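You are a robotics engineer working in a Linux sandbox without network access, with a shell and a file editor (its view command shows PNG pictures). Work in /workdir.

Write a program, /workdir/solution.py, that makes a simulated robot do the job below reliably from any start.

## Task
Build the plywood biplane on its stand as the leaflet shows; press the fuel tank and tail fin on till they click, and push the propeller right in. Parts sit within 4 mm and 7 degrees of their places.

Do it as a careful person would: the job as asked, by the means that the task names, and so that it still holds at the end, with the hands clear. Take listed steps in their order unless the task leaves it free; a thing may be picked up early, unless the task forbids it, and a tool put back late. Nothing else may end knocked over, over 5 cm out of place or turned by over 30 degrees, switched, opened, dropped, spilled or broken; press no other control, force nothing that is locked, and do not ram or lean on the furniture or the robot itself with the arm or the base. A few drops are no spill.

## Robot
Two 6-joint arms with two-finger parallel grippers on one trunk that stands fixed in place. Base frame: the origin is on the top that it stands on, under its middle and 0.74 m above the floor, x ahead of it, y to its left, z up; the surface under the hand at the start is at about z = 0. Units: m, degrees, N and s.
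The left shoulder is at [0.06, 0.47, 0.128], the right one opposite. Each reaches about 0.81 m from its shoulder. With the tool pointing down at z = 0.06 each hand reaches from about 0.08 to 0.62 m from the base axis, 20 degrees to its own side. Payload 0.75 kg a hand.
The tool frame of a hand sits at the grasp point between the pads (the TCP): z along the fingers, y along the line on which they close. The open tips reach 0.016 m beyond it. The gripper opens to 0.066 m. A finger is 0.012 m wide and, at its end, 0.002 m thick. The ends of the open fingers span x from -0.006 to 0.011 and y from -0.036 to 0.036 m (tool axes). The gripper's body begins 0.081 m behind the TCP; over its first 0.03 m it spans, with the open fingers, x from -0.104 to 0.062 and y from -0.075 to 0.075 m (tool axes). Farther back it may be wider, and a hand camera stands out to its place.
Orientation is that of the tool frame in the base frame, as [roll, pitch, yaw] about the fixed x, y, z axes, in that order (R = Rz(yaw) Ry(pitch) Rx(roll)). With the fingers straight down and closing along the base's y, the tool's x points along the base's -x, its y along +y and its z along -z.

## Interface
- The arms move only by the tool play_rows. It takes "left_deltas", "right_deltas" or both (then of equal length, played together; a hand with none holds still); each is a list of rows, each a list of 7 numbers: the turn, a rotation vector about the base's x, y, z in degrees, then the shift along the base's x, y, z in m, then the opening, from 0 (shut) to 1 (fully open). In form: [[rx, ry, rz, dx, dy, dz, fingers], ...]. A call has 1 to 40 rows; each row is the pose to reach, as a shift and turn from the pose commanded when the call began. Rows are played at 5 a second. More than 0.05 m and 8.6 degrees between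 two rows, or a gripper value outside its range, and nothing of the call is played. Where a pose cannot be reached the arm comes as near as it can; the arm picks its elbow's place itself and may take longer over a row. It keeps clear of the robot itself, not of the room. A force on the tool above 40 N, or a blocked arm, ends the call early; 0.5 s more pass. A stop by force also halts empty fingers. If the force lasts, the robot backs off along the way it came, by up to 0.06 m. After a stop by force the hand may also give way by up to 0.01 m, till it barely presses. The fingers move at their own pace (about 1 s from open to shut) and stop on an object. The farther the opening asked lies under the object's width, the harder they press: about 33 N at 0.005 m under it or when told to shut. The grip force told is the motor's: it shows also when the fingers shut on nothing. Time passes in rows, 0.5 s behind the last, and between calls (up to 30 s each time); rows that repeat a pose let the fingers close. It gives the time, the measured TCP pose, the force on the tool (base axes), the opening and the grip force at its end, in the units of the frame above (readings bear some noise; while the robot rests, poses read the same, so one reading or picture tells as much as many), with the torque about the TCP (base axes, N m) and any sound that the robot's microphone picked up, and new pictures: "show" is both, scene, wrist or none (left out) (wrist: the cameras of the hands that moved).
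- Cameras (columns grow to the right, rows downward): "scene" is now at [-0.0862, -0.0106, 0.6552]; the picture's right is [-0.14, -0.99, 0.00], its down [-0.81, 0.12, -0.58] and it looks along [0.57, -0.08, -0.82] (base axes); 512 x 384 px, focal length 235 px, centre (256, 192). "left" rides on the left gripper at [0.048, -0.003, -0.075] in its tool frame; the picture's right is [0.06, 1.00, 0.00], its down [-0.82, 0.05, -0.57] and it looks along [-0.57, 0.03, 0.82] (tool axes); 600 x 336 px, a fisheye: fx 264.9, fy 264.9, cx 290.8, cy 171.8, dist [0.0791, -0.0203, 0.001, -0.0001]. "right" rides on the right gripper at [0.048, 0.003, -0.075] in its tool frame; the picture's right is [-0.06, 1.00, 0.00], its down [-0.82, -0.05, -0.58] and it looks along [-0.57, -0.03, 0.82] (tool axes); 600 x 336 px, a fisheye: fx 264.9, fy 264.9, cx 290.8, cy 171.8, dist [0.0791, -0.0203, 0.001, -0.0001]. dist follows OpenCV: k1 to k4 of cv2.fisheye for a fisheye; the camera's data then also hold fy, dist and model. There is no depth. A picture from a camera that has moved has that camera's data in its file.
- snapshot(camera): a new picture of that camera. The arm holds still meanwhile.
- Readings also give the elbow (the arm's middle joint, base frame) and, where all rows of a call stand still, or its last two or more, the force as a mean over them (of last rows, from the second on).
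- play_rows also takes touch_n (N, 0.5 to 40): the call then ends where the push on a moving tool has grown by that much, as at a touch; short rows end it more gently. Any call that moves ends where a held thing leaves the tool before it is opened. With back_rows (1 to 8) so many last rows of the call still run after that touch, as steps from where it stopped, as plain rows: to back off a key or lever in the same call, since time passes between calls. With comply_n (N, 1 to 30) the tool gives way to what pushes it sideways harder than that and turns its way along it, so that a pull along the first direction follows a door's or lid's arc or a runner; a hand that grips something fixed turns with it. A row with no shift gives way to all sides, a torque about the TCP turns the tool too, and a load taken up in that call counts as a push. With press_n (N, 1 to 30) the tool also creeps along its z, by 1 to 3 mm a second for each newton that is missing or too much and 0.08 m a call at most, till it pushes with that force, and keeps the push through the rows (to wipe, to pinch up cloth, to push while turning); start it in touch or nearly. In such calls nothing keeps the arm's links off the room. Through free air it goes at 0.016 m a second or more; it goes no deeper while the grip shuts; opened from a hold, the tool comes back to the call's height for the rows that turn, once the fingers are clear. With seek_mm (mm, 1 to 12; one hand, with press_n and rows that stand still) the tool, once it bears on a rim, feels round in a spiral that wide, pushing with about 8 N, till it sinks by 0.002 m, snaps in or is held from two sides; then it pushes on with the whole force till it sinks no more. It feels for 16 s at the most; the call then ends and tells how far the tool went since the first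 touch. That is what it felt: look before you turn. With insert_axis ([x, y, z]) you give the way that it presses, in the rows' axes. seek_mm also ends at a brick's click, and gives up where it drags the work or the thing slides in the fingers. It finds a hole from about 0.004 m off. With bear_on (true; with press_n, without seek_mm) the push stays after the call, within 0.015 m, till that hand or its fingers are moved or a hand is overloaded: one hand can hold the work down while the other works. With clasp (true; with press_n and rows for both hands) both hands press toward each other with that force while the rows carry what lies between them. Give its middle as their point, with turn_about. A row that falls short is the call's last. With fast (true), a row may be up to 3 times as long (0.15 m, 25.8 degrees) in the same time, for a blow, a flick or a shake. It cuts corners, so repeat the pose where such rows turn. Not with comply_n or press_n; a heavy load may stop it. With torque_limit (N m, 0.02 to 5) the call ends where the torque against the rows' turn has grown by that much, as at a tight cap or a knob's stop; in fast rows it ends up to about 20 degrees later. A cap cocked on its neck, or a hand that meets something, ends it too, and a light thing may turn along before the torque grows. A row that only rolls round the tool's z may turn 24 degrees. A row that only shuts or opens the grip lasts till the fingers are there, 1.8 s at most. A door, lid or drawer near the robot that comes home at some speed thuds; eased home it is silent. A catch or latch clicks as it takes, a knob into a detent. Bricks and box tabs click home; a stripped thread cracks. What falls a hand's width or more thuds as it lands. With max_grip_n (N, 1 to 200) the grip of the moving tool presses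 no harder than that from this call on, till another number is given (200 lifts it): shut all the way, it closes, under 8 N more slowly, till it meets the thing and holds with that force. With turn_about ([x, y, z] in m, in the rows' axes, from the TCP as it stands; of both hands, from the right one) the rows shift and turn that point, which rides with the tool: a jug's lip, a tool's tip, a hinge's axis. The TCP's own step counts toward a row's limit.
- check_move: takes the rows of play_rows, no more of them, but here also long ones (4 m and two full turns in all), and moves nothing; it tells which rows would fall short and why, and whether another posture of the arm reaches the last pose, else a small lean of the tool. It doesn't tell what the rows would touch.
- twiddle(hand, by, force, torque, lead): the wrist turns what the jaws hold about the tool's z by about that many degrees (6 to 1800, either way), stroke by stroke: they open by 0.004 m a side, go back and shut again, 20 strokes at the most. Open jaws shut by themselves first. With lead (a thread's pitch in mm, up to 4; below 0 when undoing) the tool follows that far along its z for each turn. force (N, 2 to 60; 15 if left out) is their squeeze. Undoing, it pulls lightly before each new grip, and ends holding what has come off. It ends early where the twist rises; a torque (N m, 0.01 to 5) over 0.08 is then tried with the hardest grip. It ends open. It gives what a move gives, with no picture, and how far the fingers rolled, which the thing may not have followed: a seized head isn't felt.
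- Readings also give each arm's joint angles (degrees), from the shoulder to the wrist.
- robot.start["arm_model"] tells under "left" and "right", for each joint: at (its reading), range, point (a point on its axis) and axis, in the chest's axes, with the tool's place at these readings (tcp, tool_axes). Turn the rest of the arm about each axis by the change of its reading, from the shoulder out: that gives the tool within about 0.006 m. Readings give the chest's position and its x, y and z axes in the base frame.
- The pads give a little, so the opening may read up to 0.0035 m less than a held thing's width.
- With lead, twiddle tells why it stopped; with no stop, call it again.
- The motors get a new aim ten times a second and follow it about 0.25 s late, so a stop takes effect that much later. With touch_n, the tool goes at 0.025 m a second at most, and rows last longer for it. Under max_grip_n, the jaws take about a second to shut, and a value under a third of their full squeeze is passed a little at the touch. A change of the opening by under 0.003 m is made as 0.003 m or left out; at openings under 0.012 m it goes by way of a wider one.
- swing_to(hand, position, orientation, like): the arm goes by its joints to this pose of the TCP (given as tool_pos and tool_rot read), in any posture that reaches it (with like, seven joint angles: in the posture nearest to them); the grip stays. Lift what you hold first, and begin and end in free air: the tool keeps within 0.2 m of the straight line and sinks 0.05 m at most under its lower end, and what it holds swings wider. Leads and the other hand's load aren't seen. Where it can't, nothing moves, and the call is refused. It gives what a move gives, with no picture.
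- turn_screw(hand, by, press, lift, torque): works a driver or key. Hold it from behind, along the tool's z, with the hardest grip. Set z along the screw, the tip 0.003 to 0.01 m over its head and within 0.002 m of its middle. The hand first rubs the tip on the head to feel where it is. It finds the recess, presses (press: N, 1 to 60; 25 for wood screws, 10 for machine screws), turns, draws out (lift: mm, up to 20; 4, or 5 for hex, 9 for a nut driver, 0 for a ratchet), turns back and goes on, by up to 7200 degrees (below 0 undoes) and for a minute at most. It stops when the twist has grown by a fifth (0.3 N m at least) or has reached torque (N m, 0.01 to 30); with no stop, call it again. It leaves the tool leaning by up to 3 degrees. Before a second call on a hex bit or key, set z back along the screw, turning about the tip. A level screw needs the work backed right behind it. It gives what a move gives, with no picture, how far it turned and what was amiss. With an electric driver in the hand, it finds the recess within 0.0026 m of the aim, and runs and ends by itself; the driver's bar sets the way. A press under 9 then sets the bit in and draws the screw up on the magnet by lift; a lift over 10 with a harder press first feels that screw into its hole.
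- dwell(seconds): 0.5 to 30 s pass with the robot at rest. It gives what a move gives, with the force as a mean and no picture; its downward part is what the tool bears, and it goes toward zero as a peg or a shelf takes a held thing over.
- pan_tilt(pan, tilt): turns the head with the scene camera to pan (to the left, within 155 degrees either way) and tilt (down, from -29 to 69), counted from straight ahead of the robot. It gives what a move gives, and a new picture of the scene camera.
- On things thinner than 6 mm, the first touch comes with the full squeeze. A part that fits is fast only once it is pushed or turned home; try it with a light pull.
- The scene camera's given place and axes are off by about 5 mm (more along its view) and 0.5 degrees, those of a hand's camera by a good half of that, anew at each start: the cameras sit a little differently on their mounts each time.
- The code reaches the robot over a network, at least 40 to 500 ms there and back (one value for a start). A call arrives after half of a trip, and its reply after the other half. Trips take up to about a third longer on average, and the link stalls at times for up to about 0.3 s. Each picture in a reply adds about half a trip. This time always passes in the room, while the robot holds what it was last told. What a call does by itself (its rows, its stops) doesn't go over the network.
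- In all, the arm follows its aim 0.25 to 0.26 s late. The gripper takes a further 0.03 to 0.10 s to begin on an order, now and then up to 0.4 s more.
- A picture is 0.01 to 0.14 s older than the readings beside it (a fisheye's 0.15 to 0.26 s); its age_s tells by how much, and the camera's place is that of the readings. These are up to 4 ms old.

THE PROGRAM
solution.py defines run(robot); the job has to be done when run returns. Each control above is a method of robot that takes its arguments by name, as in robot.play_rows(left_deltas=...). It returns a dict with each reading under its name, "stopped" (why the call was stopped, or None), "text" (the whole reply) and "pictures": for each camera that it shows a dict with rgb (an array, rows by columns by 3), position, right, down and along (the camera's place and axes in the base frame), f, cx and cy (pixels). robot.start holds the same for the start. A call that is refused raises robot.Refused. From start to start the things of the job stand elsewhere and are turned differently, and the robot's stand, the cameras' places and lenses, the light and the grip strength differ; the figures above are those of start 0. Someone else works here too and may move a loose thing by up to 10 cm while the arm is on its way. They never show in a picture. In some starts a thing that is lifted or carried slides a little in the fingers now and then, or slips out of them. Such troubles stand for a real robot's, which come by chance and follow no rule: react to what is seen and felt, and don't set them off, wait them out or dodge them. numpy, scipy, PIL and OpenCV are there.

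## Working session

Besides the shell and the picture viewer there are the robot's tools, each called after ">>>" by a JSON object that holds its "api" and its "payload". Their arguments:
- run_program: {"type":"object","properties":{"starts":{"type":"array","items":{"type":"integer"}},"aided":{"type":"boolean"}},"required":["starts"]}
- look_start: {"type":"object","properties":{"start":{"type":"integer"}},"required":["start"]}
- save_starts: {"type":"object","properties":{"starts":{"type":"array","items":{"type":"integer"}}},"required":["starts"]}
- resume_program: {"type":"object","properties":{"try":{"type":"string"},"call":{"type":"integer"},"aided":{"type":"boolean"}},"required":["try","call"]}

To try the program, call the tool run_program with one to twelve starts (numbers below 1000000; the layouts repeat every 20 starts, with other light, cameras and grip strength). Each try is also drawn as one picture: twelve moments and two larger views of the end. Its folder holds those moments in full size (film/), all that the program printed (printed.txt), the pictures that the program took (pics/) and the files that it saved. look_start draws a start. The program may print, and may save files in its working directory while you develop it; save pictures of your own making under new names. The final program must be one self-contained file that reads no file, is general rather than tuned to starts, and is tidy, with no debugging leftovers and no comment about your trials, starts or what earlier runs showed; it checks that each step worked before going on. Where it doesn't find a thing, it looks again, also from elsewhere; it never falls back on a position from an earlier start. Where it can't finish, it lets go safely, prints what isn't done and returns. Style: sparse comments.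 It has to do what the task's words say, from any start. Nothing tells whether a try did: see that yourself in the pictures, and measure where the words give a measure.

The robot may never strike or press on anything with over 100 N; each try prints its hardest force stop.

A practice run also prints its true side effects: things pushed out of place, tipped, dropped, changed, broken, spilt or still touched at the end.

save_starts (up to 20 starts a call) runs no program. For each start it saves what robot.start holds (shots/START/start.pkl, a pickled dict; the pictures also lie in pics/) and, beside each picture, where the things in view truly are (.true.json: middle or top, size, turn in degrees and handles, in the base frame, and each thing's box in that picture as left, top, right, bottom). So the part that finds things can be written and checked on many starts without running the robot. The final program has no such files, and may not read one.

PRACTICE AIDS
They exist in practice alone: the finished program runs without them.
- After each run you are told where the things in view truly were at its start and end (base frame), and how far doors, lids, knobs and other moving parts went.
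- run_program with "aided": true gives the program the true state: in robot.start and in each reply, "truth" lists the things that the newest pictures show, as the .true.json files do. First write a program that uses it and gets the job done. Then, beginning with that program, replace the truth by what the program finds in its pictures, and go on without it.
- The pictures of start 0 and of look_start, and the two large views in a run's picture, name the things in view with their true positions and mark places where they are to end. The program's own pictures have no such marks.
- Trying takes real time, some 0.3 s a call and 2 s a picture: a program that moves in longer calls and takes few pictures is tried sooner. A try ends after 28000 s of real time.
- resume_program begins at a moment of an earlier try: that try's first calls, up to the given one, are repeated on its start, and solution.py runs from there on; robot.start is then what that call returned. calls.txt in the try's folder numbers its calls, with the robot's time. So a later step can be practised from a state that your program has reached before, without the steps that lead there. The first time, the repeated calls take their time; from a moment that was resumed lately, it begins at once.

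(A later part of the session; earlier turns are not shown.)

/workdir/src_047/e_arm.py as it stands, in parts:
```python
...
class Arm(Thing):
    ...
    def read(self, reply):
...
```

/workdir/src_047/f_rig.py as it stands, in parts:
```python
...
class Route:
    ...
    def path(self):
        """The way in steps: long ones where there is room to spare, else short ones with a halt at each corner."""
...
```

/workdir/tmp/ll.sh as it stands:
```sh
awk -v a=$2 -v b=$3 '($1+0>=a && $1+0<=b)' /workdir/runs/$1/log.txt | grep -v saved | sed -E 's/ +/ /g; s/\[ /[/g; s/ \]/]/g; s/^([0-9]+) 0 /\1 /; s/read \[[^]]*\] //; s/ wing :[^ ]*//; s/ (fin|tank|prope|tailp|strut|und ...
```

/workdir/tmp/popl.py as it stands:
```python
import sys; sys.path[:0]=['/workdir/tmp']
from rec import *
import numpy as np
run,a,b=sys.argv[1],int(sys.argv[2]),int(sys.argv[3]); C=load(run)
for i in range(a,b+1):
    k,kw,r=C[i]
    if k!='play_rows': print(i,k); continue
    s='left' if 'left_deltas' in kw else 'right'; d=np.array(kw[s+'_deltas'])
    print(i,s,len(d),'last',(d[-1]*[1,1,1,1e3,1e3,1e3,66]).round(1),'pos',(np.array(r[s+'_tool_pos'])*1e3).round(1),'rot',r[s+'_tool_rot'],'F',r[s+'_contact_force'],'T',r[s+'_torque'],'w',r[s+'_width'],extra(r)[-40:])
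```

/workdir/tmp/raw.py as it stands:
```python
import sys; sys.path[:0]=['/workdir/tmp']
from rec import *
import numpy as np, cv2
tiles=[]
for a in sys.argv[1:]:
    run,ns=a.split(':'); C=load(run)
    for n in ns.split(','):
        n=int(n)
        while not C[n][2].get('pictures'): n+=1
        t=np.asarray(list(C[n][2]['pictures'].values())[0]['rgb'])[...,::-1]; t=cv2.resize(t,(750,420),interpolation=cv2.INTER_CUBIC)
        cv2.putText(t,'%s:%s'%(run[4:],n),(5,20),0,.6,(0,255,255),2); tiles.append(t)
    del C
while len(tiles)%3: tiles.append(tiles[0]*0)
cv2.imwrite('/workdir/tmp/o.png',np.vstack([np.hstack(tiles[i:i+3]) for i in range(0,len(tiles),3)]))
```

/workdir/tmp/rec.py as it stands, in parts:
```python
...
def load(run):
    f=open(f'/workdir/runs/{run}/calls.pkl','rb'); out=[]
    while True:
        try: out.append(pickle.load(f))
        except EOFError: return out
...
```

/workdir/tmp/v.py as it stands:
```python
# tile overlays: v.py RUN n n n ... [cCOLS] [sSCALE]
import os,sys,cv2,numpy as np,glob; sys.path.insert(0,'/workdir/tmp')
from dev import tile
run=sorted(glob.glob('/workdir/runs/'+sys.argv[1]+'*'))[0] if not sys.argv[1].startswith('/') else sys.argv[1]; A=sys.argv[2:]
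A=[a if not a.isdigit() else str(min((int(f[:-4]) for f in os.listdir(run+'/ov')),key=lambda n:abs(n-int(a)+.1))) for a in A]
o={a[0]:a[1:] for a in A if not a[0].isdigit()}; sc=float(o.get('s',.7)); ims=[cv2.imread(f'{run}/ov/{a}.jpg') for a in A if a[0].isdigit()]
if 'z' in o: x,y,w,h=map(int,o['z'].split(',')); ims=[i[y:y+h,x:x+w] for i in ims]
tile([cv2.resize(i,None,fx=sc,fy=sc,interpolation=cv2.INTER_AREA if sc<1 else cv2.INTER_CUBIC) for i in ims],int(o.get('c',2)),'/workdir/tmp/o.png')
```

```bash
cd /workdir; for r in runs/047_*; do echo "== $r"; [ $r = runs/047_start257 ] || grep -E 'TROUBLE| > |!!' $r/log.txt | grep -v 'heard: snap$' | awk '$1>45' | cut -c1-110; grep -E 'DONE prop' $r/log.txt | sed 's/.*clicks/clicks/';  grep END $r/log.txt | tr -s ' '; done; grep -E 'TROUBLE| > |!!|DONE' runs/047_start257/log.txt | cut -c1-150 | head -70
```

```text
== runs/047_start243
187 0  > press strut (6,)
269 0  > drag tank
391 0  > withdraw fin 
438 0  > withdraw propeller 
clicks 2
473 1038 END 10 un[ 0.3 0. -0.1] lo[ 0.2 0.1 -0.1] fu[-0.1 0.1 0. ] st[ 0.5 -0.2 -0.2] st[0.2 0.4 0.1] up[ 0.5 0.3 -0.1] ta[0.3 0.3 0.4] ta[-1. -0.1 0.3] fi[-1.1 -0. 0.7] pr[ 1. 0. -0.]
== runs/047_start247
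clicks 2
419 866 END 10 un[ 0. -0. -0.] lo[-0.1 -0.2 -0.2] fu[-0.4 -0.1 0.1] st[-0.2 -0.2 -0.1] st[-0.2 -0.1 -0.1] up[-0.2 -0. -0.1] ta[-0.1 -0.3 0.3] ta[-1.1 -0.1 0.4] fi[-1.3 -0.2 0.8] pr[ 0.4 -0.5 -0.7]
== runs/047_start251
430 0  > reseat
clicks 2
456 1007 END 10 un[-0.1 -0.1 -0.2] lo[-0.1 -0.2 -0.4] fu[0.3 0. 0. ] st[-0.3 -0.7 -0.4] st[-0.1 -0.1 -0.5] up[ 0.1 -0.3 -0.2] ta[ 0.1 -0. 0.2] ta[ 1. -0.1 0.2] fi[ 1. -0.2 0.5] pr[ 0.9 -0.6 0.5]
== runs/047_start252
368 0  > withdraw propeller 
clicks 2
419 881 END 10 un[-0. -0.1 -0.1] lo[ 0.1 -0.1 -0.2] fu[-0.1 0.2 -0. ] st[ 0. 0.7 -0.2] st[ 0.3 -1. -0.3] up[-0.1 0.1 -0.1] ta[-0.1 0.1 0.1] ta[0.1 0. 0.3] fi[0.1 0.1 0.6] pr[-0.3 -0.4 -0.2]
== runs/047_start254
165 0  TROUBLE the strut has turned in the fingers
165 0  > recover strut
167 390  > look_over
285 0  > withdraw tank 
300 0  > withdraw tank 
473 0  > centre fin 52
clicks 2
493 1144 END 10 un[ 0. 0. -0.] lo[-0.2 0.2 -0.2] fu[-0. 0.1 -0. ] st[-0.4 0.9 0.3] st[-0.3 -0.4 -0.2] up[ 0.1 0.3 -0.3] ta[0.2 0.1 0.2] ta[-0.4 -0.2 0.2] fi[-0.6 -0. 0.5] pr[ 0.4 -0.6 -0.1]
== runs/047_start257
945 2882 END 8 un[-0.2 -0.1 0. ] lo[-0.4 -0.2 1. ] fu[-0.6 0.1 2.7] st[-5.7 -0.6 7. ] st[-2.5 -0.1 -5.6] up[-0.8 0.4 3.3] ta[-0.7 0.8 4.3] ta[-0.3 -0.2 1.9]
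== runs/047_start258
79 0  > move_aside fin
93 0  > put_down left
clicks 2
482 1088 END 10 un[-0.2 0.1 0. ] lo[ 0. 0.2 -0.1] fu[-0.5 0.2 0. ] st[-0. 1.1 -0.1] st[ 0.1 -0.5 -0. ] up[-0.9 0.4 -0. ] ta[-0.4 -0. 0.4] ta[-0.7 0.3 0.2] fi[-0.9 0.1 0.5] pr[-0.1 -0.3 -0.6]
== runs/047_start260
clicks 2
438 1187 END 10 un[ 0.2 0. -0.2] lo[ 0.2 0.2 -0.3] fu[-0.3 0.1 -0. ] st[ 0.1 0.1 -0.2] st[ 0.3 0.1 -0.2] up[ 0.2 0.3 -0.1] ta[ 0.2 -0. 0.1] ta[-1.3 -0. 0.2] fi[-1.5 0. 0.6] pr[ 1.2 -0.4 -0.3]
== runs/047_start266
76 0  > move_aside fin
89 0  > put_down left
107 267   !! play_rows stopped in row 9 (left hand): the held thing left the tool; the commanded pose is now t
107 267  TROUBLE a move ended early: stopped in row 9 (left hand): the held thing left the tool; the commanded
107 267  > recover lower wing
108 269  > search lower wing
292 0  TROUBLE the tank is not where it should be
292 0  > recover tank
297 0  > search tank
511 0  > centre fin 52
clicks 2
532 1248 END 10 un[-0.1 0. -0.1] lo[-0.2 0.3 -0.1] fu[0.2 0.1 0. ] st[-0. 0.5 0. ] st[-0. -0.2 -0.2] up[ 0.1 0. -0.1] ta[ 0.2 -0.1 0.4] ta[ 0.3 -0.1 0.3] fi[ 0.3 -0.1 0.5] pr[-0.9 0.1 -0.6]
== runs/047_start268
257 0  TROUBLE the tank is not where it should be
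257 0  > recover tank
261 0  > search tank
321 0  TROUBLE the tank is not home
321 0  > recover tank
clicks 2
525 1414 END 10 un[ 0.1 -0.1 -0.2] lo[ 0.3 -0.1 -0.5] fu[ 0.1 -0.2 -0. ] st[ 0.1 -0.2 -0.3] st[ 0.3 0. -0.6] up[ 0.4 -0.1 -0.1] ta[ 0.4 -0.3 0.2] ta[-0.2 0. 0.2] fi[-0.6 -0.2 0.4] pr[ 0.7 -0.7 -0.8]
== runs/047_start275
66 0  > move_aside fin
80 0  > put_down left
432 0  > centre upper wing 48
clicks 2
451 935 END 10 un[ 0.2 0.1 -0.1] lo[ 0.1 0.1 -0.2] fu[ 0.7 -0. 0.1] st[ 0.1 -0.9 0.3] st[ 0.1 0.9 -0.6] up[ 0.3 0.1 -0.1] ta[ 0.4 -0.1 0.2] ta[ 1.7 -0.2 0.4] fi[ 1.7 -0.1 0.6] pr[-0.3 -0.7 -0.4]
== runs/047_start279
47 0  > search fin
clicks 2
463 993 END 10 un[-0.2 0. -0.1] lo[-0.3 0.2 -0.3] fu[-0.1 -0. -0. ] st[-0.3 -0.5 -0.2] st[-0.1 0.4 -0.2] up[-0.1 0.2 -0.2] ta[-0.4 -0.1 0.1] ta[ 0.5 -0.1 0.2] fi[ 0.5 -0.1 0.6] pr[-0.8 -0.6 0.2]
26 0  > search tank
33 0  > search fin
72 0 DONE undercarriage [ 0.3 -0.1 -0.1  0.   0.   0.1] clicks 0
84 197   !! play_rows stopped in row 8 (left hand): the held thing left the tool; the commanded pose is now the measured one
84 197  TROUBLE a move ended early: stopped in row 8 (left hand): the held thing left the tool; the commanded pose is now the measured one
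84 197  > recover lower wing
85 199  > search lower wing
122 0 DONE lower wing [ 0.3  0.1  0.5 -0.3 -0.1 -0.3] clicks 0
160 0 DONE fuselage [ 0.3 -0.1 -0.1 -0.   0.1 -0.3] clicks 0
189 0 DONE strut [ 0.5 -0.9 -1.2 -0.   1.2 -0.6] clicks 0
221 0 DONE strut [-0.2  0.9 -0.1 -0.1 -0.4 -0.6] clicks 0
230 0  TROUBLE the upper wing is not where it should be
230 0  > recover upper wing
265 0 DONE upper wing [ 0.3  0.2  0.6 -0.2  0.   0.1] clicks 0
270 0  > drag tank
314 707   !! play_rows heard: snap
320 0 DONE tank [-0.1 -0.5  1.5  0.1 -0.2 -0.9] clicks 1
350 0 DONE tailplane [ 1.8 -0.   0.3 -0.7  0.5 -1.3] clicks 1
376 0  TROUBLE the fin has turned in the fingers
376 0  > recover fin
378 841  > look_over
401 0  TROUBLE the fin is not where it should be
401 0  > recover fin
407 0  > press fin (12, 19, 26)
422 0  > press fin (22, 27)
436 0  TROUBLE the fin is not home
436 0  > recover fin
442 0  TROUBLE the fin is not where it should be
442 0  > recover fin
446 0  > look_over
450 0  > look_over
452 1015  > search fin
535 0  TROUBLE the fin is not to be found
535 0  > recover fin
536 1321  > search fin
620 0  TROUBLE the fin is not to be found
620 0  > recover fin
621 1632  > search fin
692 1900   !! play_rows stops so far: 1, the hardest at 42 N | stopped in row 15 (left hand): the force on the tool passed its limit at 42 N (the read
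692 1900  TROUBLE a move ended early: stopped in row 15 (left hand): the force on the tool passed its limit at 42 N (the readings are from after the s
728 0  TROUBLE the fin is not to be found
728 0  > recover fin
729 2051  > search fin
810 0  TROUBLE the fin is not to be found
810 0  > recover fin
811 2371  > search fin
906 0  TROUBLE the fin is not to be found
906 0  > recover fin
907 2758  > search fin
937 0  TROUBLE the fuselage is not where it should be
937 0  TROUBLE giving up on the fin
937 0  > recover fin
938 2854  > look_over
940 2860  > put_down left
```

```bash
cd /workdir; W=210 bash tmp/ll.sh 047_start257 350 452; ls runs/047_start257/ov | sort -n | awk -F. '$1>350 && $1<455' | tr '\n' ' '
```

```text
350 look *stand:0.86/19 fusel:0.84/53 lower:0.87/49 *fusel:0.77/169 upper:0.95/101 *tailp:0.99/99
350 DONE tailplane [1.8 -0. 0.3 -0.7 0.5 -1.3] clicks 1
353 look stand:0.85/39 *fin:0.79/83
353 plan fin 6.1 [('left', 28, [0.0, -1.0, 8.0], [-0.9, 0.0, -0.5])]
356 look *stand:0.00/0 *fin:0.97/73
358 look *fin:0.97/84
362 804 took fin w 27.0 [-0.1 -0.1 1.6 0.3 0.3 -0.1]
364 look *fin:0.96/83
364 plan fin 4.7 [('left', 28, [-2.0, -1.0, 9.0], [-0.9, -0.0, -0.5])]
367 look *stand:0.00/0 fusel:0.86/36 lower:0.81/29 *fusel:0.70/125 upper:0.64/114 *fin:0.66/74
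367 stage [-2.6 2.6 14. 1. 0. 0. 0.] seen [1.7 2.2 37.4] rot [-3.2 -5.9 -6.6] S [279.1 75.7]
369 look *stand:0.00/0 *fusel:0.82/242 upper:0.59/106 *fin:0.66/86
369 stage [-2.6 2.6 14. 1. 0. 0. 0.] seen [-2.3 2.6 12.1] rot [-0.2 -0.1 -0.2] S [279.2 75.7]
371 look *stand:1.00/26 lower:0.90/24 *fusel:0.80/246 upper:0.75/88 *fin:0.62/84
371 stage [-2.6 2.6 4. 1. 0. 0. 0.] seen [-1.1 3.6 0.8] rot [0.2 -0.6 -0.] S [279.1 75.6]
373 look *stand:0.00/0 lower:0.74/16 *fusel:0.81/250 upper:0.74/93 *fin:0.66/85
373 stage [-2.6 2.6 4. 1. 0. 0. 0.] seen [-2.3 2.2 4.2] rot [0.2 -0. -0.] S [279.1 75.6]
376 look *stand:1.00/46 lower:0.83/33 *fusel:0.84/213 upper:0.80/89 *fin:0.70/74
376 TROUBLE the fin has turned in the fingers
376 > recover fin
378 841 > look_over
380 849 look stand:0.92/29 fusel:0.98/61 lower:0.91/30 fusel:0.79/17 upper:0.94/62
380 849 identify leaflet False [0. 0. 132.] [0. 0. 1.] z [0. 0. 1.]
381 look stand:0.93/33 fusel:0.98/41 lower:0.81/29 fusel:0.90/31 upper:0.82/94 *fin:0.89/73
381 plan fin 7.9 [('left', 28, [-3.0, -1.0, 6.0], [-0.9, -0.1, -0.4])]
383 look *stand:0.00/0 fusel:0.77/29 lower:0.87/24 *fusel:0.74/168 upper:0.68/108 *fin:0.74/94
383 stage [-2.6 2.6 14. 1. 0. 0. 0.] seen [-4.3 0.6 33.9] rot [1.4 -0.9 -0.5] S [279.3 75.7]
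385 look *stand:0.00/0 *fusel:0.78/226 upper:0.56/106 *fin:0.71/84
385 stage [-2.6 2.6 14. 1. 0. 0. 0.] seen [-2.9 2.1 13.5] rot [1.1 0.6 5.9] S [279.4 75.8]
387 look *stand:0.00/0 *fusel:0.84/237 upper:0.75/93 *fin:0.66/113
387 stage [-2.6 2.6 4. 1. 0. 0. 0.] seen [-2. 3.6 2.9] rot [0. -0.4 0.5] S [279.5 75.7]
390 look *stand:0.98/48 lower:0.87/16 *fusel:0.81/227 upper:0.82/83 *fin:0.67/96
390 stage [0.6 -0.6 -1. 1. 0.2 -0.2 -2.] seen [1.1 -0.4 -3.7] rot [-0.1 -2.5 -1.1] S [279.3 76.1]
392 look *stand:0.90/43 fusel:0.95/36 lower:0.77/37 *fusel:0.79/192 upper:0.83/51 *fin:0.76/66
392 stage [0.6 -0.2 -4.2 0. 0.1 -0.1 -2.] seen [1.7 0.3 -7.9] rot [-0.3 -1.3 1.1] S [279.5 76.]
394 look *stand:0.97/56 fusel:0.97/37 lower:0.81/46 *fusel:0.73/188 upper:0.86/45 *fin:0.63/48
394 stage [0. 0. -12. 0. -0. -0. -2.5] seen [2. 0.1 -10.5] rot [-0.3 0.7 -0.4] S [279.6 75.5]
401 look *stand:0.95/36 fusel:0.91/27 lower:0.68/56 *fusel:0.72/183 upper:0.83/91 *fin:0.35/77
401 TROUBLE the fin is not where it should be
401 > recover fin
407 look stand:0.82/20 lower:0.74/56 fusel:0.72/107 upper:0.91/132 *fin:0.56/103
407 misfit fin [0.3 1.7 0.5 0.3]
407 > press fin (12, 19, 26)
410 look *stand:0.85/42 fusel:0.87/47 lower:0.71/53 fusel:0.77/111 upper:0.94/112 *fin:0.62/93
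413 look stand:0.85/51 lower:0.85/65 fusel:0.78/128 upper:0.93/120 *fin:0.71/95
422 look stand:0.89/51 fusel:0.84/75 lower:0.86/106 *fusel:0.73/82 upper:0.82/212 *fin:0.85/98
422 misfit fin [0.2 1.9 2. 1.4]
422 > press fin (22, 27)
424 look *stand:0.90/43 fusel:0.88/79 lower:0.72/52 fusel:0.78/111 upper:0.94/124 *fin:0.70/95
427 look stand:0.83/49 lower:0.91/64 fusel:0.74/124 upper:0.92/119 *fin:0.80/104
436 look stand:0.34/37 fusel:0.34/73 lower:0.05/94 *fusel:0.48/74 upper:0.18/208 *fin:0.87/97
436 misfit fin [5.1 4.3 8.4 1.]
436 TROUBLE the fin is not home
436 > recover fin
439 look stand:0.23/48 fusel:0.83/63 lower:0.07/114 fusel:0.50/77 upper:0.14/228 *fin:0.87/96
439 misfit fin [4.6 4.6 8.7 0.9]
439 plan fin 0.3 [('left', 6, [0.0, 2.0, 22.0], [0.0, 0.0, -1.0])]
442 look *stand:0.83/60 fusel:0.84/140 lower:0.55/30 fusel:0.23/60 upper:0.07/48 *fin:0.16/58
442 TROUBLE the fin is not where it should be
442 > recover fin
446 look stand:0.64/125 fusel:0.85/125 lower:0.76/103 fusel:0.17/57 upper:0.15/146 *fin:0.17/68
446 misfit fin [4.6 4.7 8.9 0.9]
446 > look_over
448 1004 look stand:0.74/32 fusel:0.97/61 lower:0.67/32 fusel:0.47/18 upper:0.35/60
448 1004 identify leaflet False [0. 0. 132.] [0. 0. 1.] z [0. 0. 1.]
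450 look stand:0.66/20 fusel:0.89/78 lower:0.44/64 fusel:0.08/107 upper:0.11/166 *fin:0.13/104
450 misfit fin [4.6 4.6 8.9 0.9]
450 > look_over
452 1015 look stand:0.74/32 fusel:0.95/62 lower:0.66/32 fusel:0.50/18 upper:0.34/61
452 1015 identify leaflet False [0. 0. 132.] [0. 0. 1.] z [0. 0. 1.]
452 1015 > search fin
353.jpg 356.jpg 358.jpg 364.jpg 367.jpg 369.jpg 371.jpg 373.jpg 376.jpg 380.jpg 381.jpg 383.jpg 385.jpg 387.jpg 390.jpg 392.jpg 394.jpg 401.jpg 407.jpg 410.jpg 413.jpg 422.jpg 424.jpg 427.jpg 436.jpg 439.jpg 442.jpg 446.jpg 448.jpg 450.jpg 452.jpg 453.jpg 
```

```bash
cd /workdir; python3 tmp/v.py 047_start257 376 394 401 407 422 427 436 439 c2 s0.7; python3 tmp/popl.py 047_start257 393 435 | cut -c1-230
```

```text
393 left 16 last [ 2.2 -0.1 -1.4 -0.5 -5.7 -7.9  0. ] pos [213.7  85.3 108.5] rot [175.5, 68.7, 84.9] F [0.5, 1.3, 2.9] T [-0.14, -0.08, -0.18] w 0.0269 
394 snapshot
395 left 12 last [  4.4  -0.3   1.2  -0.4   7.3 -22.2   0. ] pos [213.7  83.4 108.2] rot [173.0, 67.9, 83.4] F [-1.0, 0.2, 18.8] T [-0.41, 0.21, -0.19] w 0.0269 
396 left 12 last [  3.1   0.    0.3  -0.5   6.8 -14.8   0. ] pos [213.9  83.1 108.2] rot [172.3, 67.5, 82.9] F [-3.6, 0.8, 30.8] T [-0.38, 0.2, -0.13] w 0.0269 
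397 left 12 last [ -8.2  -0.   -0.8   0.8 -16.9  40.6   0. ] pos [213.8  83.5 108.5] rot [175.0, 68.7, 85.1] F [-0.9, 0.1, 3.6] T [0.15, -0.09, 0.09] w 0.0269 
398 left 7 last [-0.6 -0.4  0.2  1.3 -1.2  4.4  0. ] pos [213.   84.  108.7] rot [174.7, 68.6, 85.0] F [-1.0, 1.9, -1.2] T [-0.16, -0.02, -0.11] w 0.0269 
399 left 3 last [ 0.   0.   0.   0.   0.   0.  39.9] pos [212.9  84.  108.6] rot [174.5, 68.5, 84.7] F [-0.3, 1.7, -0.6] T [-0.16, -0.03, -0.05] w 0.0398 
400 left 10 last [ 0.2 -0.3  0.2  0.1 38.3 13.7 39.9] pos [214.6 120.8 121.6] rot [174.3, 68.6, 84.6] F [3.4, -3.4, -4.5] T [0.01, -0.11, -0.07] w 0.0398 
401 snapshot
402 dwell
403 left 11 last [-0.  -0.1  0.2  1.7 37.2 12.4 39.9] pos [217.9 157.6 136. ] rot [174.2, 68.9, 85.2] F [5.5, -2.5, -1.9] T [-0.04, 0.08, -0.1] w 0.0398 
404 left 31 last [ 49.6  55.   77.1 127.8 156.8 103.9  39.9] pos [341.8 313.6 239.8] rot [-178.5, 1.1, 177.5] F [-5.4, 2.8, -4.8] T [-0.08, -0.1, -0.1] w 0.0398 
405 right 24 last [   9.6  -11.8   90.  -131.3  368.   -45.5   48. ] pos [212.1  38.8 187.7] rot [-176.7, 14.3, -87.7] F [-3.7, -10.2, -2.6] T [-0.08, 0.06, -0.08] w 0.048 
406 right 3 last [ 0.  0.  0.  0.  0.  0. 66.] pos [212.2  39.2 187.6] rot [-176.6, 14.4, -87.6] F [-3.4, -11.3, -3.6] T [0.07, -0.02, -0.11] w 0.0659 
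407 snapshot
408 right 24 last [  -9.6   11.9  -90.1  131.3 -367.1   45.3   66. ] pos [ 345.4 -322.9  237.2] rot [-177.6, 0.9, -177.4] F [7.0, 4.6, 3.0] T [0.07, -0.04, 0.08] w 0.0659 
409 left 19 last [   1.1   -2.7  -91.6 -144.3 -251.2  -49.4   39.9] pos [201.6  66.3 188.4] rot [-179.9, 1.8, 87.0] F [-2.7, 7.3, -2.4] T [0.09, -0.01, 0.11] w 0.0398 
410 snapshot
411 left 3 last [0. 0. 0. 0. 0. 0. 0.] pos [201.8  65.3 188.6] rot [180.0, 2.0, 86.9] F [-1.0, 4.7, -0.8] T [0.14, 0.06, 0.08] w 0.0 
412 left 9 last [  0.1  -0.1  -0.    0.    0.3 -22.    0. ] pos [201.6  65.3 163.2] rot [-180.0, 1.5, 86.5] F [0.9, -1.6, -1.6] T [-0.08, -0.03, -0.07] w 0.0 
413 snapshot
414 left 11 last [ 0.  -0.   0.1  0.  -0.2 -4.9  0. ] pos [201.7  64.8 160.1] rot [179.8, 1.5, 86.7] F [0.1, 1.0, -1.2] T [-0.04, -0.07, -0.09] w 0.0 
415 left 12 last [  2.6   1.    0.1  -1.4   3.6 -21.8   0. ] pos [199.3  63.6 156.3] rot [-179.8, 1.7, 86.6] F [0.8, -3.4, 16.1] T [0.26, 0.05, 0.04] w 0.0 
416 left 12 last [  1.5   0.6   0.   -0.9   2.5 -10.9   0. ] pos [199.2  63.2 156.1] rot [-179.7, 1.7, 86.6] F [1.7, -4.6, 26.9] T [0.34, 0.17, -0.01] w 0.0 
417 left 12 last [  1.5   0.6   0.   -1.    2.8 -10.7   0. ] pos [194.1  62.9 155.2] rot [-179.1, 1.6, 86.3] F [-2.0, -2.2, 35.5] T [0.48, 0.22, 0.05] w 0.0 
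418 left 8 last [-5.7 -2.1 -0.   3.4 -9.1 40.5  0. ] pos [197.6  64.1 156.5] rot [-179.9, 1.5, 86.4] F [-1.2, 1.4, -1.7] T [-0.08, 0.04, 0.06] w 0.0 
419 left 9 last [-0.  -0.1 -0.1 -0.3  0.7 30.1  0. ] pos [199.6  65.3 185.5] rot [180.0, 1.4, 86.4] F [-1.7, 3.9, -2.9] T [-0.08, -0.09, 0.0] w 0.0 
420 left 10 last [-15.   -0.9  16.8   3.2  32.4  -0.4   0. ] pos [202.6  95.4 185.7] rot [-179.8, 16.3, 103.1] F [1.8, -7.2, 1.2] T [0.1, -0.02, -0.08] w 0.0 
421 left 3 last [ 0.  0.  0.  0.  0.  0. 66.] pos [202.6  95.7 185.8] rot [-179.8, 16.3, 103.1] F [1.8, -3.5, -0.8] T [-0.08, -0.07, -0.05] w 0.0659 
422 snapshot
423 left 10 last [ 15.1   0.9 -17.   -5.7 -31.6   0.9  66. ] pos [199.6  68.1 189.5] rot [-179.8, 1.9, 87.0] F [-2.8, 6.4, -2.8] T [-0.11, 0.01, 0.08] w 0.0659 
424 snapshot
425 left 3 last [0. 0. 0. 0. 0. 0. 0.] pos [200.1  67.7 189.2] rot [-179.9, 1.6, 86.9] F [-2.2, 8.3, -3.4] T [-0.07, 0.02, 0.01] w 0.0 
426 left 9 last [  0.   -0.1   0.1  -0.1  -1.3 -22.9   0. ] pos [197.4  63.8 164.2] rot [-180.0, 1.7, 86.4] F [0.5, -1.3, -0.3] T [-0.08, -0.08, -0.02] w 0.0 
427 snapshot
428 left 11 last [ 0.   0.1  0.1  0.3  0.4 -4.3  0. ] pos [197.6  65.4 160.1] rot [-179.9, 1.6, 86.6] F [0.8, -1.6, 0.2] T [0.1, 0.04, 0.02] w 0.0 
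429 left 11 last [-0.  -0.1  0.   0.3 -0.2  0.1  0. ] pos [197.6  64.8 160.5] rot [-179.9, 1.5, 86.7] F [0.5, -2.0, 0.4] T [0.09, 0.03, 0.02] w 0.0 
430 left 12 last [  4.8   1.7   0.1  -2.4   7.3 -37.2   0. ] pos [193.5  63.9 155.4] rot [-179.3, 1.5, 86.3] F [-2.0, 0.7, 25.8] T [0.18, 0.11, 0.11] w 0.0 
431 left 12 last [ 1.1  0.4  0.  -0.7  1.9 -7.7  0. ] pos [159.5  62.1 133.6] rot [-175.5, -1.3, 83.7] F [-12.5, -3.3, 19.1] T [0.34, 0.2, 0.15] w 0.0 
432 left 8 last [-5.9 -2.1 -0.   3.4 -9.6 41.7  0. ] pos [195.8  64.7 151.4] rot [-179.6, 0.8, 86.5] F [-0.4, 0.4, -3.2] T [-0.07, -0.04, -0.01] w 0.0 
433 left 10 last [-0.  -0.1 -0.1 -0.3  0.6 30.   0. ] pos [197.2  64.4 186.4] rot [-179.8, 1.4, 86.5] F [-0.5, 1.1, -0.7] T [-0.09, -0.05, -0.1] w 0.0 
434 left 10 last [-15.   -0.9  16.8   4.9  32.2  -0.3   0. ] pos [201.7  94.6 186.1] rot [-179.9, 16.3, 103.2] F [2.4, -8.0, 2.7] T [0.15, 0.02, -0.09] w 0.0 
435 left 3 last [ 0.  0.  0.  0.  0.  0. 66.] pos [201.7  94.9 186.1] rot [-179.9, 16.3, 103.2] F [1.2, -5.0, 0.7] T [-0.07, -0.09, -0.02] w 0.0659 
```

View /workdir/tmp/o.png

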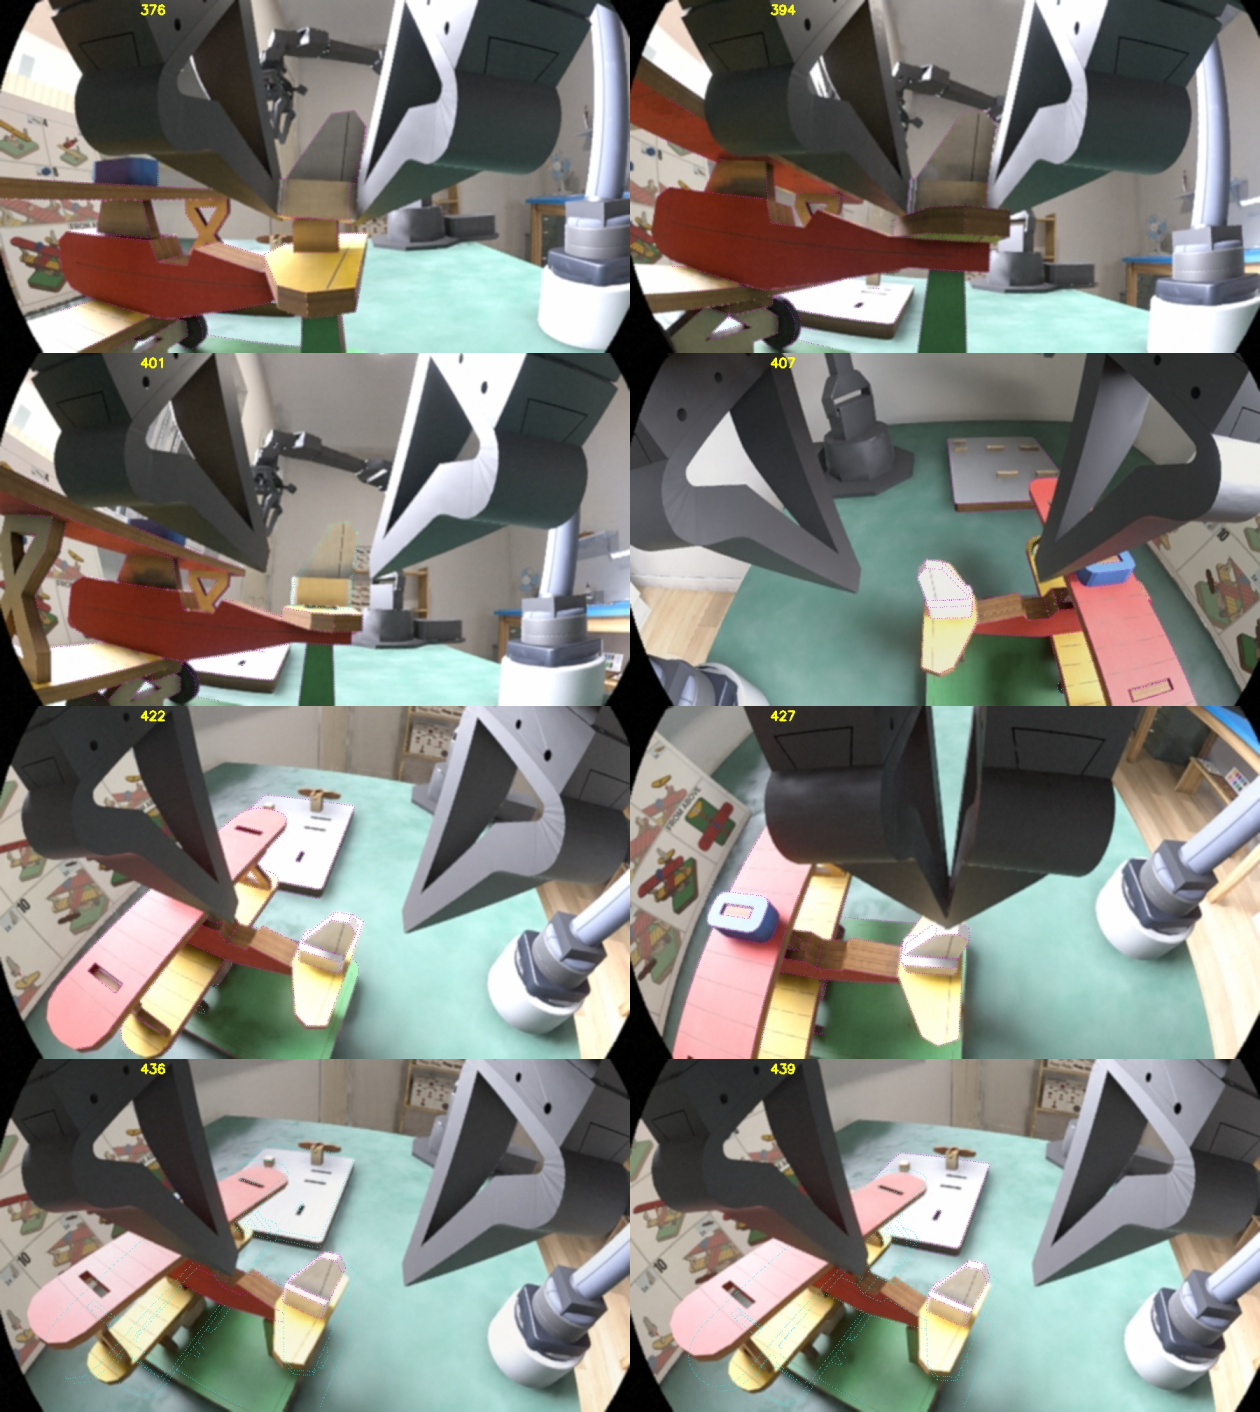

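```bash
cd /workdir; cat > tmp/t51.py <<'E'
import sys,re,glob,os; sys.path[:0]=['/workdir/tmp']
from rec import *
import numpy as np
for r in sorted(glob.glob('/workdir/runs/03[4-8]_*')+glob.glob('/workdir/runs/04[0267]_*')):
    if not os.path.exists(r+'/log.txt'): continue
    L=open(r+'/log.txt').read().split('\n'); sn=[int(l.split()[0]) for l in L if 'heard: snap' in l]
    if not sn or ' saved 0 ' not in '\n'.join(L): continue
    f=open(r+'/calls.pkl','rb'); n=0; F={}
    while n<=max(sn):
        k,kw,rep=pickle.load(f)
        if k=='play_rows' and any(0<=s-n<3 for s in sn):
            s='left' if 'left_deltas' in kw else 'right'; F[n]=rep[s+'_contact_force'][2]
        n+=1
    out=[]
    for s in sn:
        pr=[l for l in L if '> press' in l and 0<s-int(l.split()[0])<14]
        out.append('%s %4.0f->%4.0f'%('P' if pr else '-',F.get(s-1,0),F[s]))
    print(os.path.basename(r),' | '.join(out))
E
python3 tmp/t51.py > tmp/snapF.txt; paste - - - < tmp/snapF.txt | sed 's/_start/\//g'
```

```text
034/102 -    0->  17 | -    0->  14	034/104 -   14->  24 | -    0->  14	034/105 -    0->  17 | -    0->  16
034/107 -    0->  12 | -    0->  16	034/109 -    0->  14 | -    0->  16	034/112 -    0->  13 | -    0->  19
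034/80 -    0->  15 | -    0->  15	034/81 -    0->  12 | -    0->  14	034/83 -    0->  14 | -    0->  17
034/86 -    0->  18 | -   17->  24	034/94 -    0->  15 | -    0->  18	034/99 P   14->  25 | -    0->  19
035/121 -    0->  14 | -   16->  23	035/122 -    0->  15 | -   16->  26	035/123 -   16->  20 | -    0->  18
035/125 -    0->  14 | -    0->  13	035/126 -    0->  14 | -    0->  15	035/127 -    0->   8 | -    0->  18
035/128 -    0->  16 | -    0->  14	035/130 -    0->   6 | -    0->  13	035/134 -    0->  15 | -    0->  14
035/135 -    0->  15 | -    0->  17	035/139 -    0->  14 | -    0->  17	036/120 -    0->  15 | -   15->  22
036/134 -    0->  17 | P   -3->  15	036/141 -    0->  12 | P   20->  30	036/143 -    0->  13 | -    0->  16
036/151 -    0->  14 | -    0->  18	036/153 -    0->  14 | -   20->  27	036/155 -    0->  17 | -    0->  18
036/156 -   14->  18 | -   14->  22	036/157 -    0->  14 | -    0->  18	036/158 -    0->  13 | -   18->  22
036/159 -    0->  15 | -    0->  18	037/160 -   16->  25 | -    0->  14	037/161 -    0->  15 | -    0->  16
037/163 -    0->  15 | -   20->  27	037/166 -    0->   7 | -    0->  17	037/169 -   16->  24 | -    0->  17
037/172 -    0->  12 | -    0->  19	037/174 -    0->  13 | -    0->  18	037/175 -   16->  21 | -    0->  15
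037/177 -    0->  15 | -    0->  15	037/179 -    0->  17 | -    0->  17	037/180 -    0->  16 | -   15->  26
037/189 -   13->  19 | -    0->  14	038/181 -    0->  14 | P    0->  10	038/182 -    0->  16
038/184 -   14->  22 | -   15->  26	038/185 -   15->  17 | -   17->  26	038/186 -    0->  14
038/187 -   18->  22 | -    0->  14	038/188 -    0->  15 | -    0->  16	038/190 -   18->  25 | -    0->  14
038/191 -   14->  22 | -    0->  18	038/193 -   15->  20 | -   18->  24	038/196 -   15->  22 | -    0->  14
038/198 -    0->  12 | -    0->  16	040/200 -    0->  13 | -    0->  15	040/202 -   17->  27 | -   14->  22
040/203 -    0->  11 | -    0->  20	040/204 -   15->  19 | -   16->  24	040/205 -    0->  13 | -    0->  17
040/206 -    0->  15 | P   24->  32	040/210 -   15->  18 | -   15->  20	040/212 -    0->  14 | -    0->  19
040/216 -    0->  13 | -    0->  13	040/217 -    0->  13 | -    0->  15	040/218 -    0->  14 | -    0->  18
040/219 -    0->  15 | -   16->  22	042/220 -    0->   4 | -    0->  15	042/221 -    0->  12 | P    2->  12
042/227 -    0->  12 | -   15->  22	042/228 -    0->  14 | -    0->  17	042/229 -    0->  12 | -   15->  19
042/231 -   18->  19 | -    0->  17	042/233 -    0->  16 | -   17->  24	042/234 -    0->  17 | -    0->  18
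042/235 -    0->  18 | -    0->  16	042/237 -    0->  16 | -    0->  16	042/239 -   12->  18 | -    0->  14
042/240 -   15->  19 | -    0->  18	046/241 -    0->  13 | -   15->  23	046/242 -    0->  17 | -    0->  15
046/244 -   17->  22 | -    0->  14	046/245 -    0->  19 | -    0->  15	046/246 -    0->  18 | -    0->  13
046/248 -   12->  18 | -    0->  14	046/249 -    0->  12 | -    0->  14	046/250 -   13->  19 | -    0->  17
046/253 -    0->  16 | -   14->  25	046/255 -    0->  14 | -    0->  15	046/256 -    0->  15 | -   14->  19
046/259 P   14->  24 | -    0->  15	047/243 -    0->  15 | -    0->  16	047/247 -    0->  13 | -   17->  25
047/251 -   16->  20 | -    0->  17	047/252 -    0->  18 | -    0->  21	047/254 -    0->  16 | -    0->  21
047/257 -    0->   4	047/258 -    0->  16 | -    0->  18	047/260 -    0->  15 | -    0->  14
047/266 -   14->  27 | -    0->  17	047/268 -   14->  19 | -    0->  18	047/275 -    0->  14 | -    0->  16
047/279 -    0->  12 | -    0->  16		
```

```bash
cd /workdir; for r in runs/03[4-8]_* runs/04[0267]_*; do [ -f $r/log.txt ] && echo "$(basename $r) $(grep -c 'identify leaflet False' $r/log.txt) $(grep -c 'identify leaflet True' $r/log.txt)"; done | awk '$2>0' | tr '\n' ';'; echo; python3 - <<'E'
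import glob,re
V=[]
for f in sorted(glob.glob('runs/03[4-8]_*/log.txt')+glob.glob('runs/04[0267]_*/log.txt')):
    done=0
    for l in open(f):
        if 'DONE' in l: done+=1
        w=l.split()
        if len(w)>3 and w[2]=='look' and w[1]!='0' and done>=2 and w[3].startswith('stand'):
            P=re.findall(r'(\w+):([\d.]+)/(\d+)',l); P=[(n,float(s),int(c)) for n,s,c in P]
            k=[p for p in P if p[0] in('stand','lower','under')]+[p for p in P if p[0]=='upper' and done>=6]+([p for p in P if p[0]=='fusel'][1:] if done>=3 else [])
            V.append((sum(s*c for _,s,c in k)/max(sum(c for *_,c in k),1),f[5:17],w[0],k))
V.sort(); print(len(V))
for v in V[:14]+V[30:32]: print('%.2f'%v[0],*v[1:])
E
W=150 bash tmp/ll.sh 047_start257 1 14; python3 tmp/raw.py 047_start257:448,452
```

```text
034_start81 11 0;035_start121 1 1;036_start153 12 0;036_start158 9 0;037_start172 7 0;037_start177 1 1;040_start205 7 0;040_start210 1 1;042_start229 7 0;046_start249 7 0;047_start257 23 0;047_start266 10 0;
93
0.29 040_start200 803 [('stand', 0.78, 28), ('lower', 0.69, 15), ('upper', 0.07, 70), ('fusel', 0.05, 20)]
0.33 040_start200 847 [('stand', 0.76, 29), ('lower', 0.89, 19), ('upper', 0.07, 72), ('fusel', 0.1, 20)]
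0.33 040_start200 827 [('stand', 0.79, 32), ('lower', 0.88, 19), ('upper', 0.06, 74), ('fusel', 0.07, 20)]
0.33 040_start200 837 [('stand', 0.82, 31), ('lower', 0.9, 19), ('upper', 0.06, 75), ('fusel', 0.06, 20)]
0.34 035_start134 517 [('stand', 0.63, 22), ('lower', 0.14, 17), ('upper', 0.22, 40), ('fusel', 0.46, 18)]
0.37 035_start134 492 [('stand', 0.67, 19), ('lower', 0.18, 15), ('upper', 0.25, 41), ('fusel', 0.49, 15)]
0.37 035_start120 256 [('stand', 0.73, 37), ('lower', 0.29, 32), ('fusel', 0.09, 39)]
0.37 035_start120 250 [('stand', 0.74, 37), ('lower', 0.29, 31), ('fusel', 0.08, 39)]
0.37 035_start120 292 [('stand', 0.73, 37), ('lower', 0.3, 32), ('fusel', 0.09, 39)]
0.37 035_start120 286 [('stand', 0.74, 37), ('lower', 0.29, 32), ('fusel', 0.09, 39)]
0.37 035_start120 327 [('stand', 0.73, 37), ('lower', 0.28, 31), ('fusel', 0.1, 38)]
0.37 035_start120 351 [('stand', 0.74, 37), ('lower', 0.29, 31), ('fusel', 0.1, 40)]
0.37 035_start120 280 [('stand', 0.74, 37), ('lower', 0.3, 32), ('fusel', 0.09, 39)]
0.38 035_start120 244 [('stand', 0.75, 38), ('lower', 0.27, 31), ('fusel', 0.1, 39)]
0.52 047_start257 453 [('stand', 0.75, 32), ('lower', 0.67, 32), ('upper', 0.33, 61), ('fusel', 0.51, 21)]
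0.53 047_start257 448 [('stand', 0.74, 32), ('lower', 0.67, 32), ('upper', 0.35, 60), ('fusel', 0.47, 18)]
6 look left:0.65/140 stand:0.89/66 fusel:1.00/49 lower:0.94/125 upper:0.64/133
12 look right:0.86/151 stand:0.91/91 fusel:0.81/132 fusel:0.97/46
```

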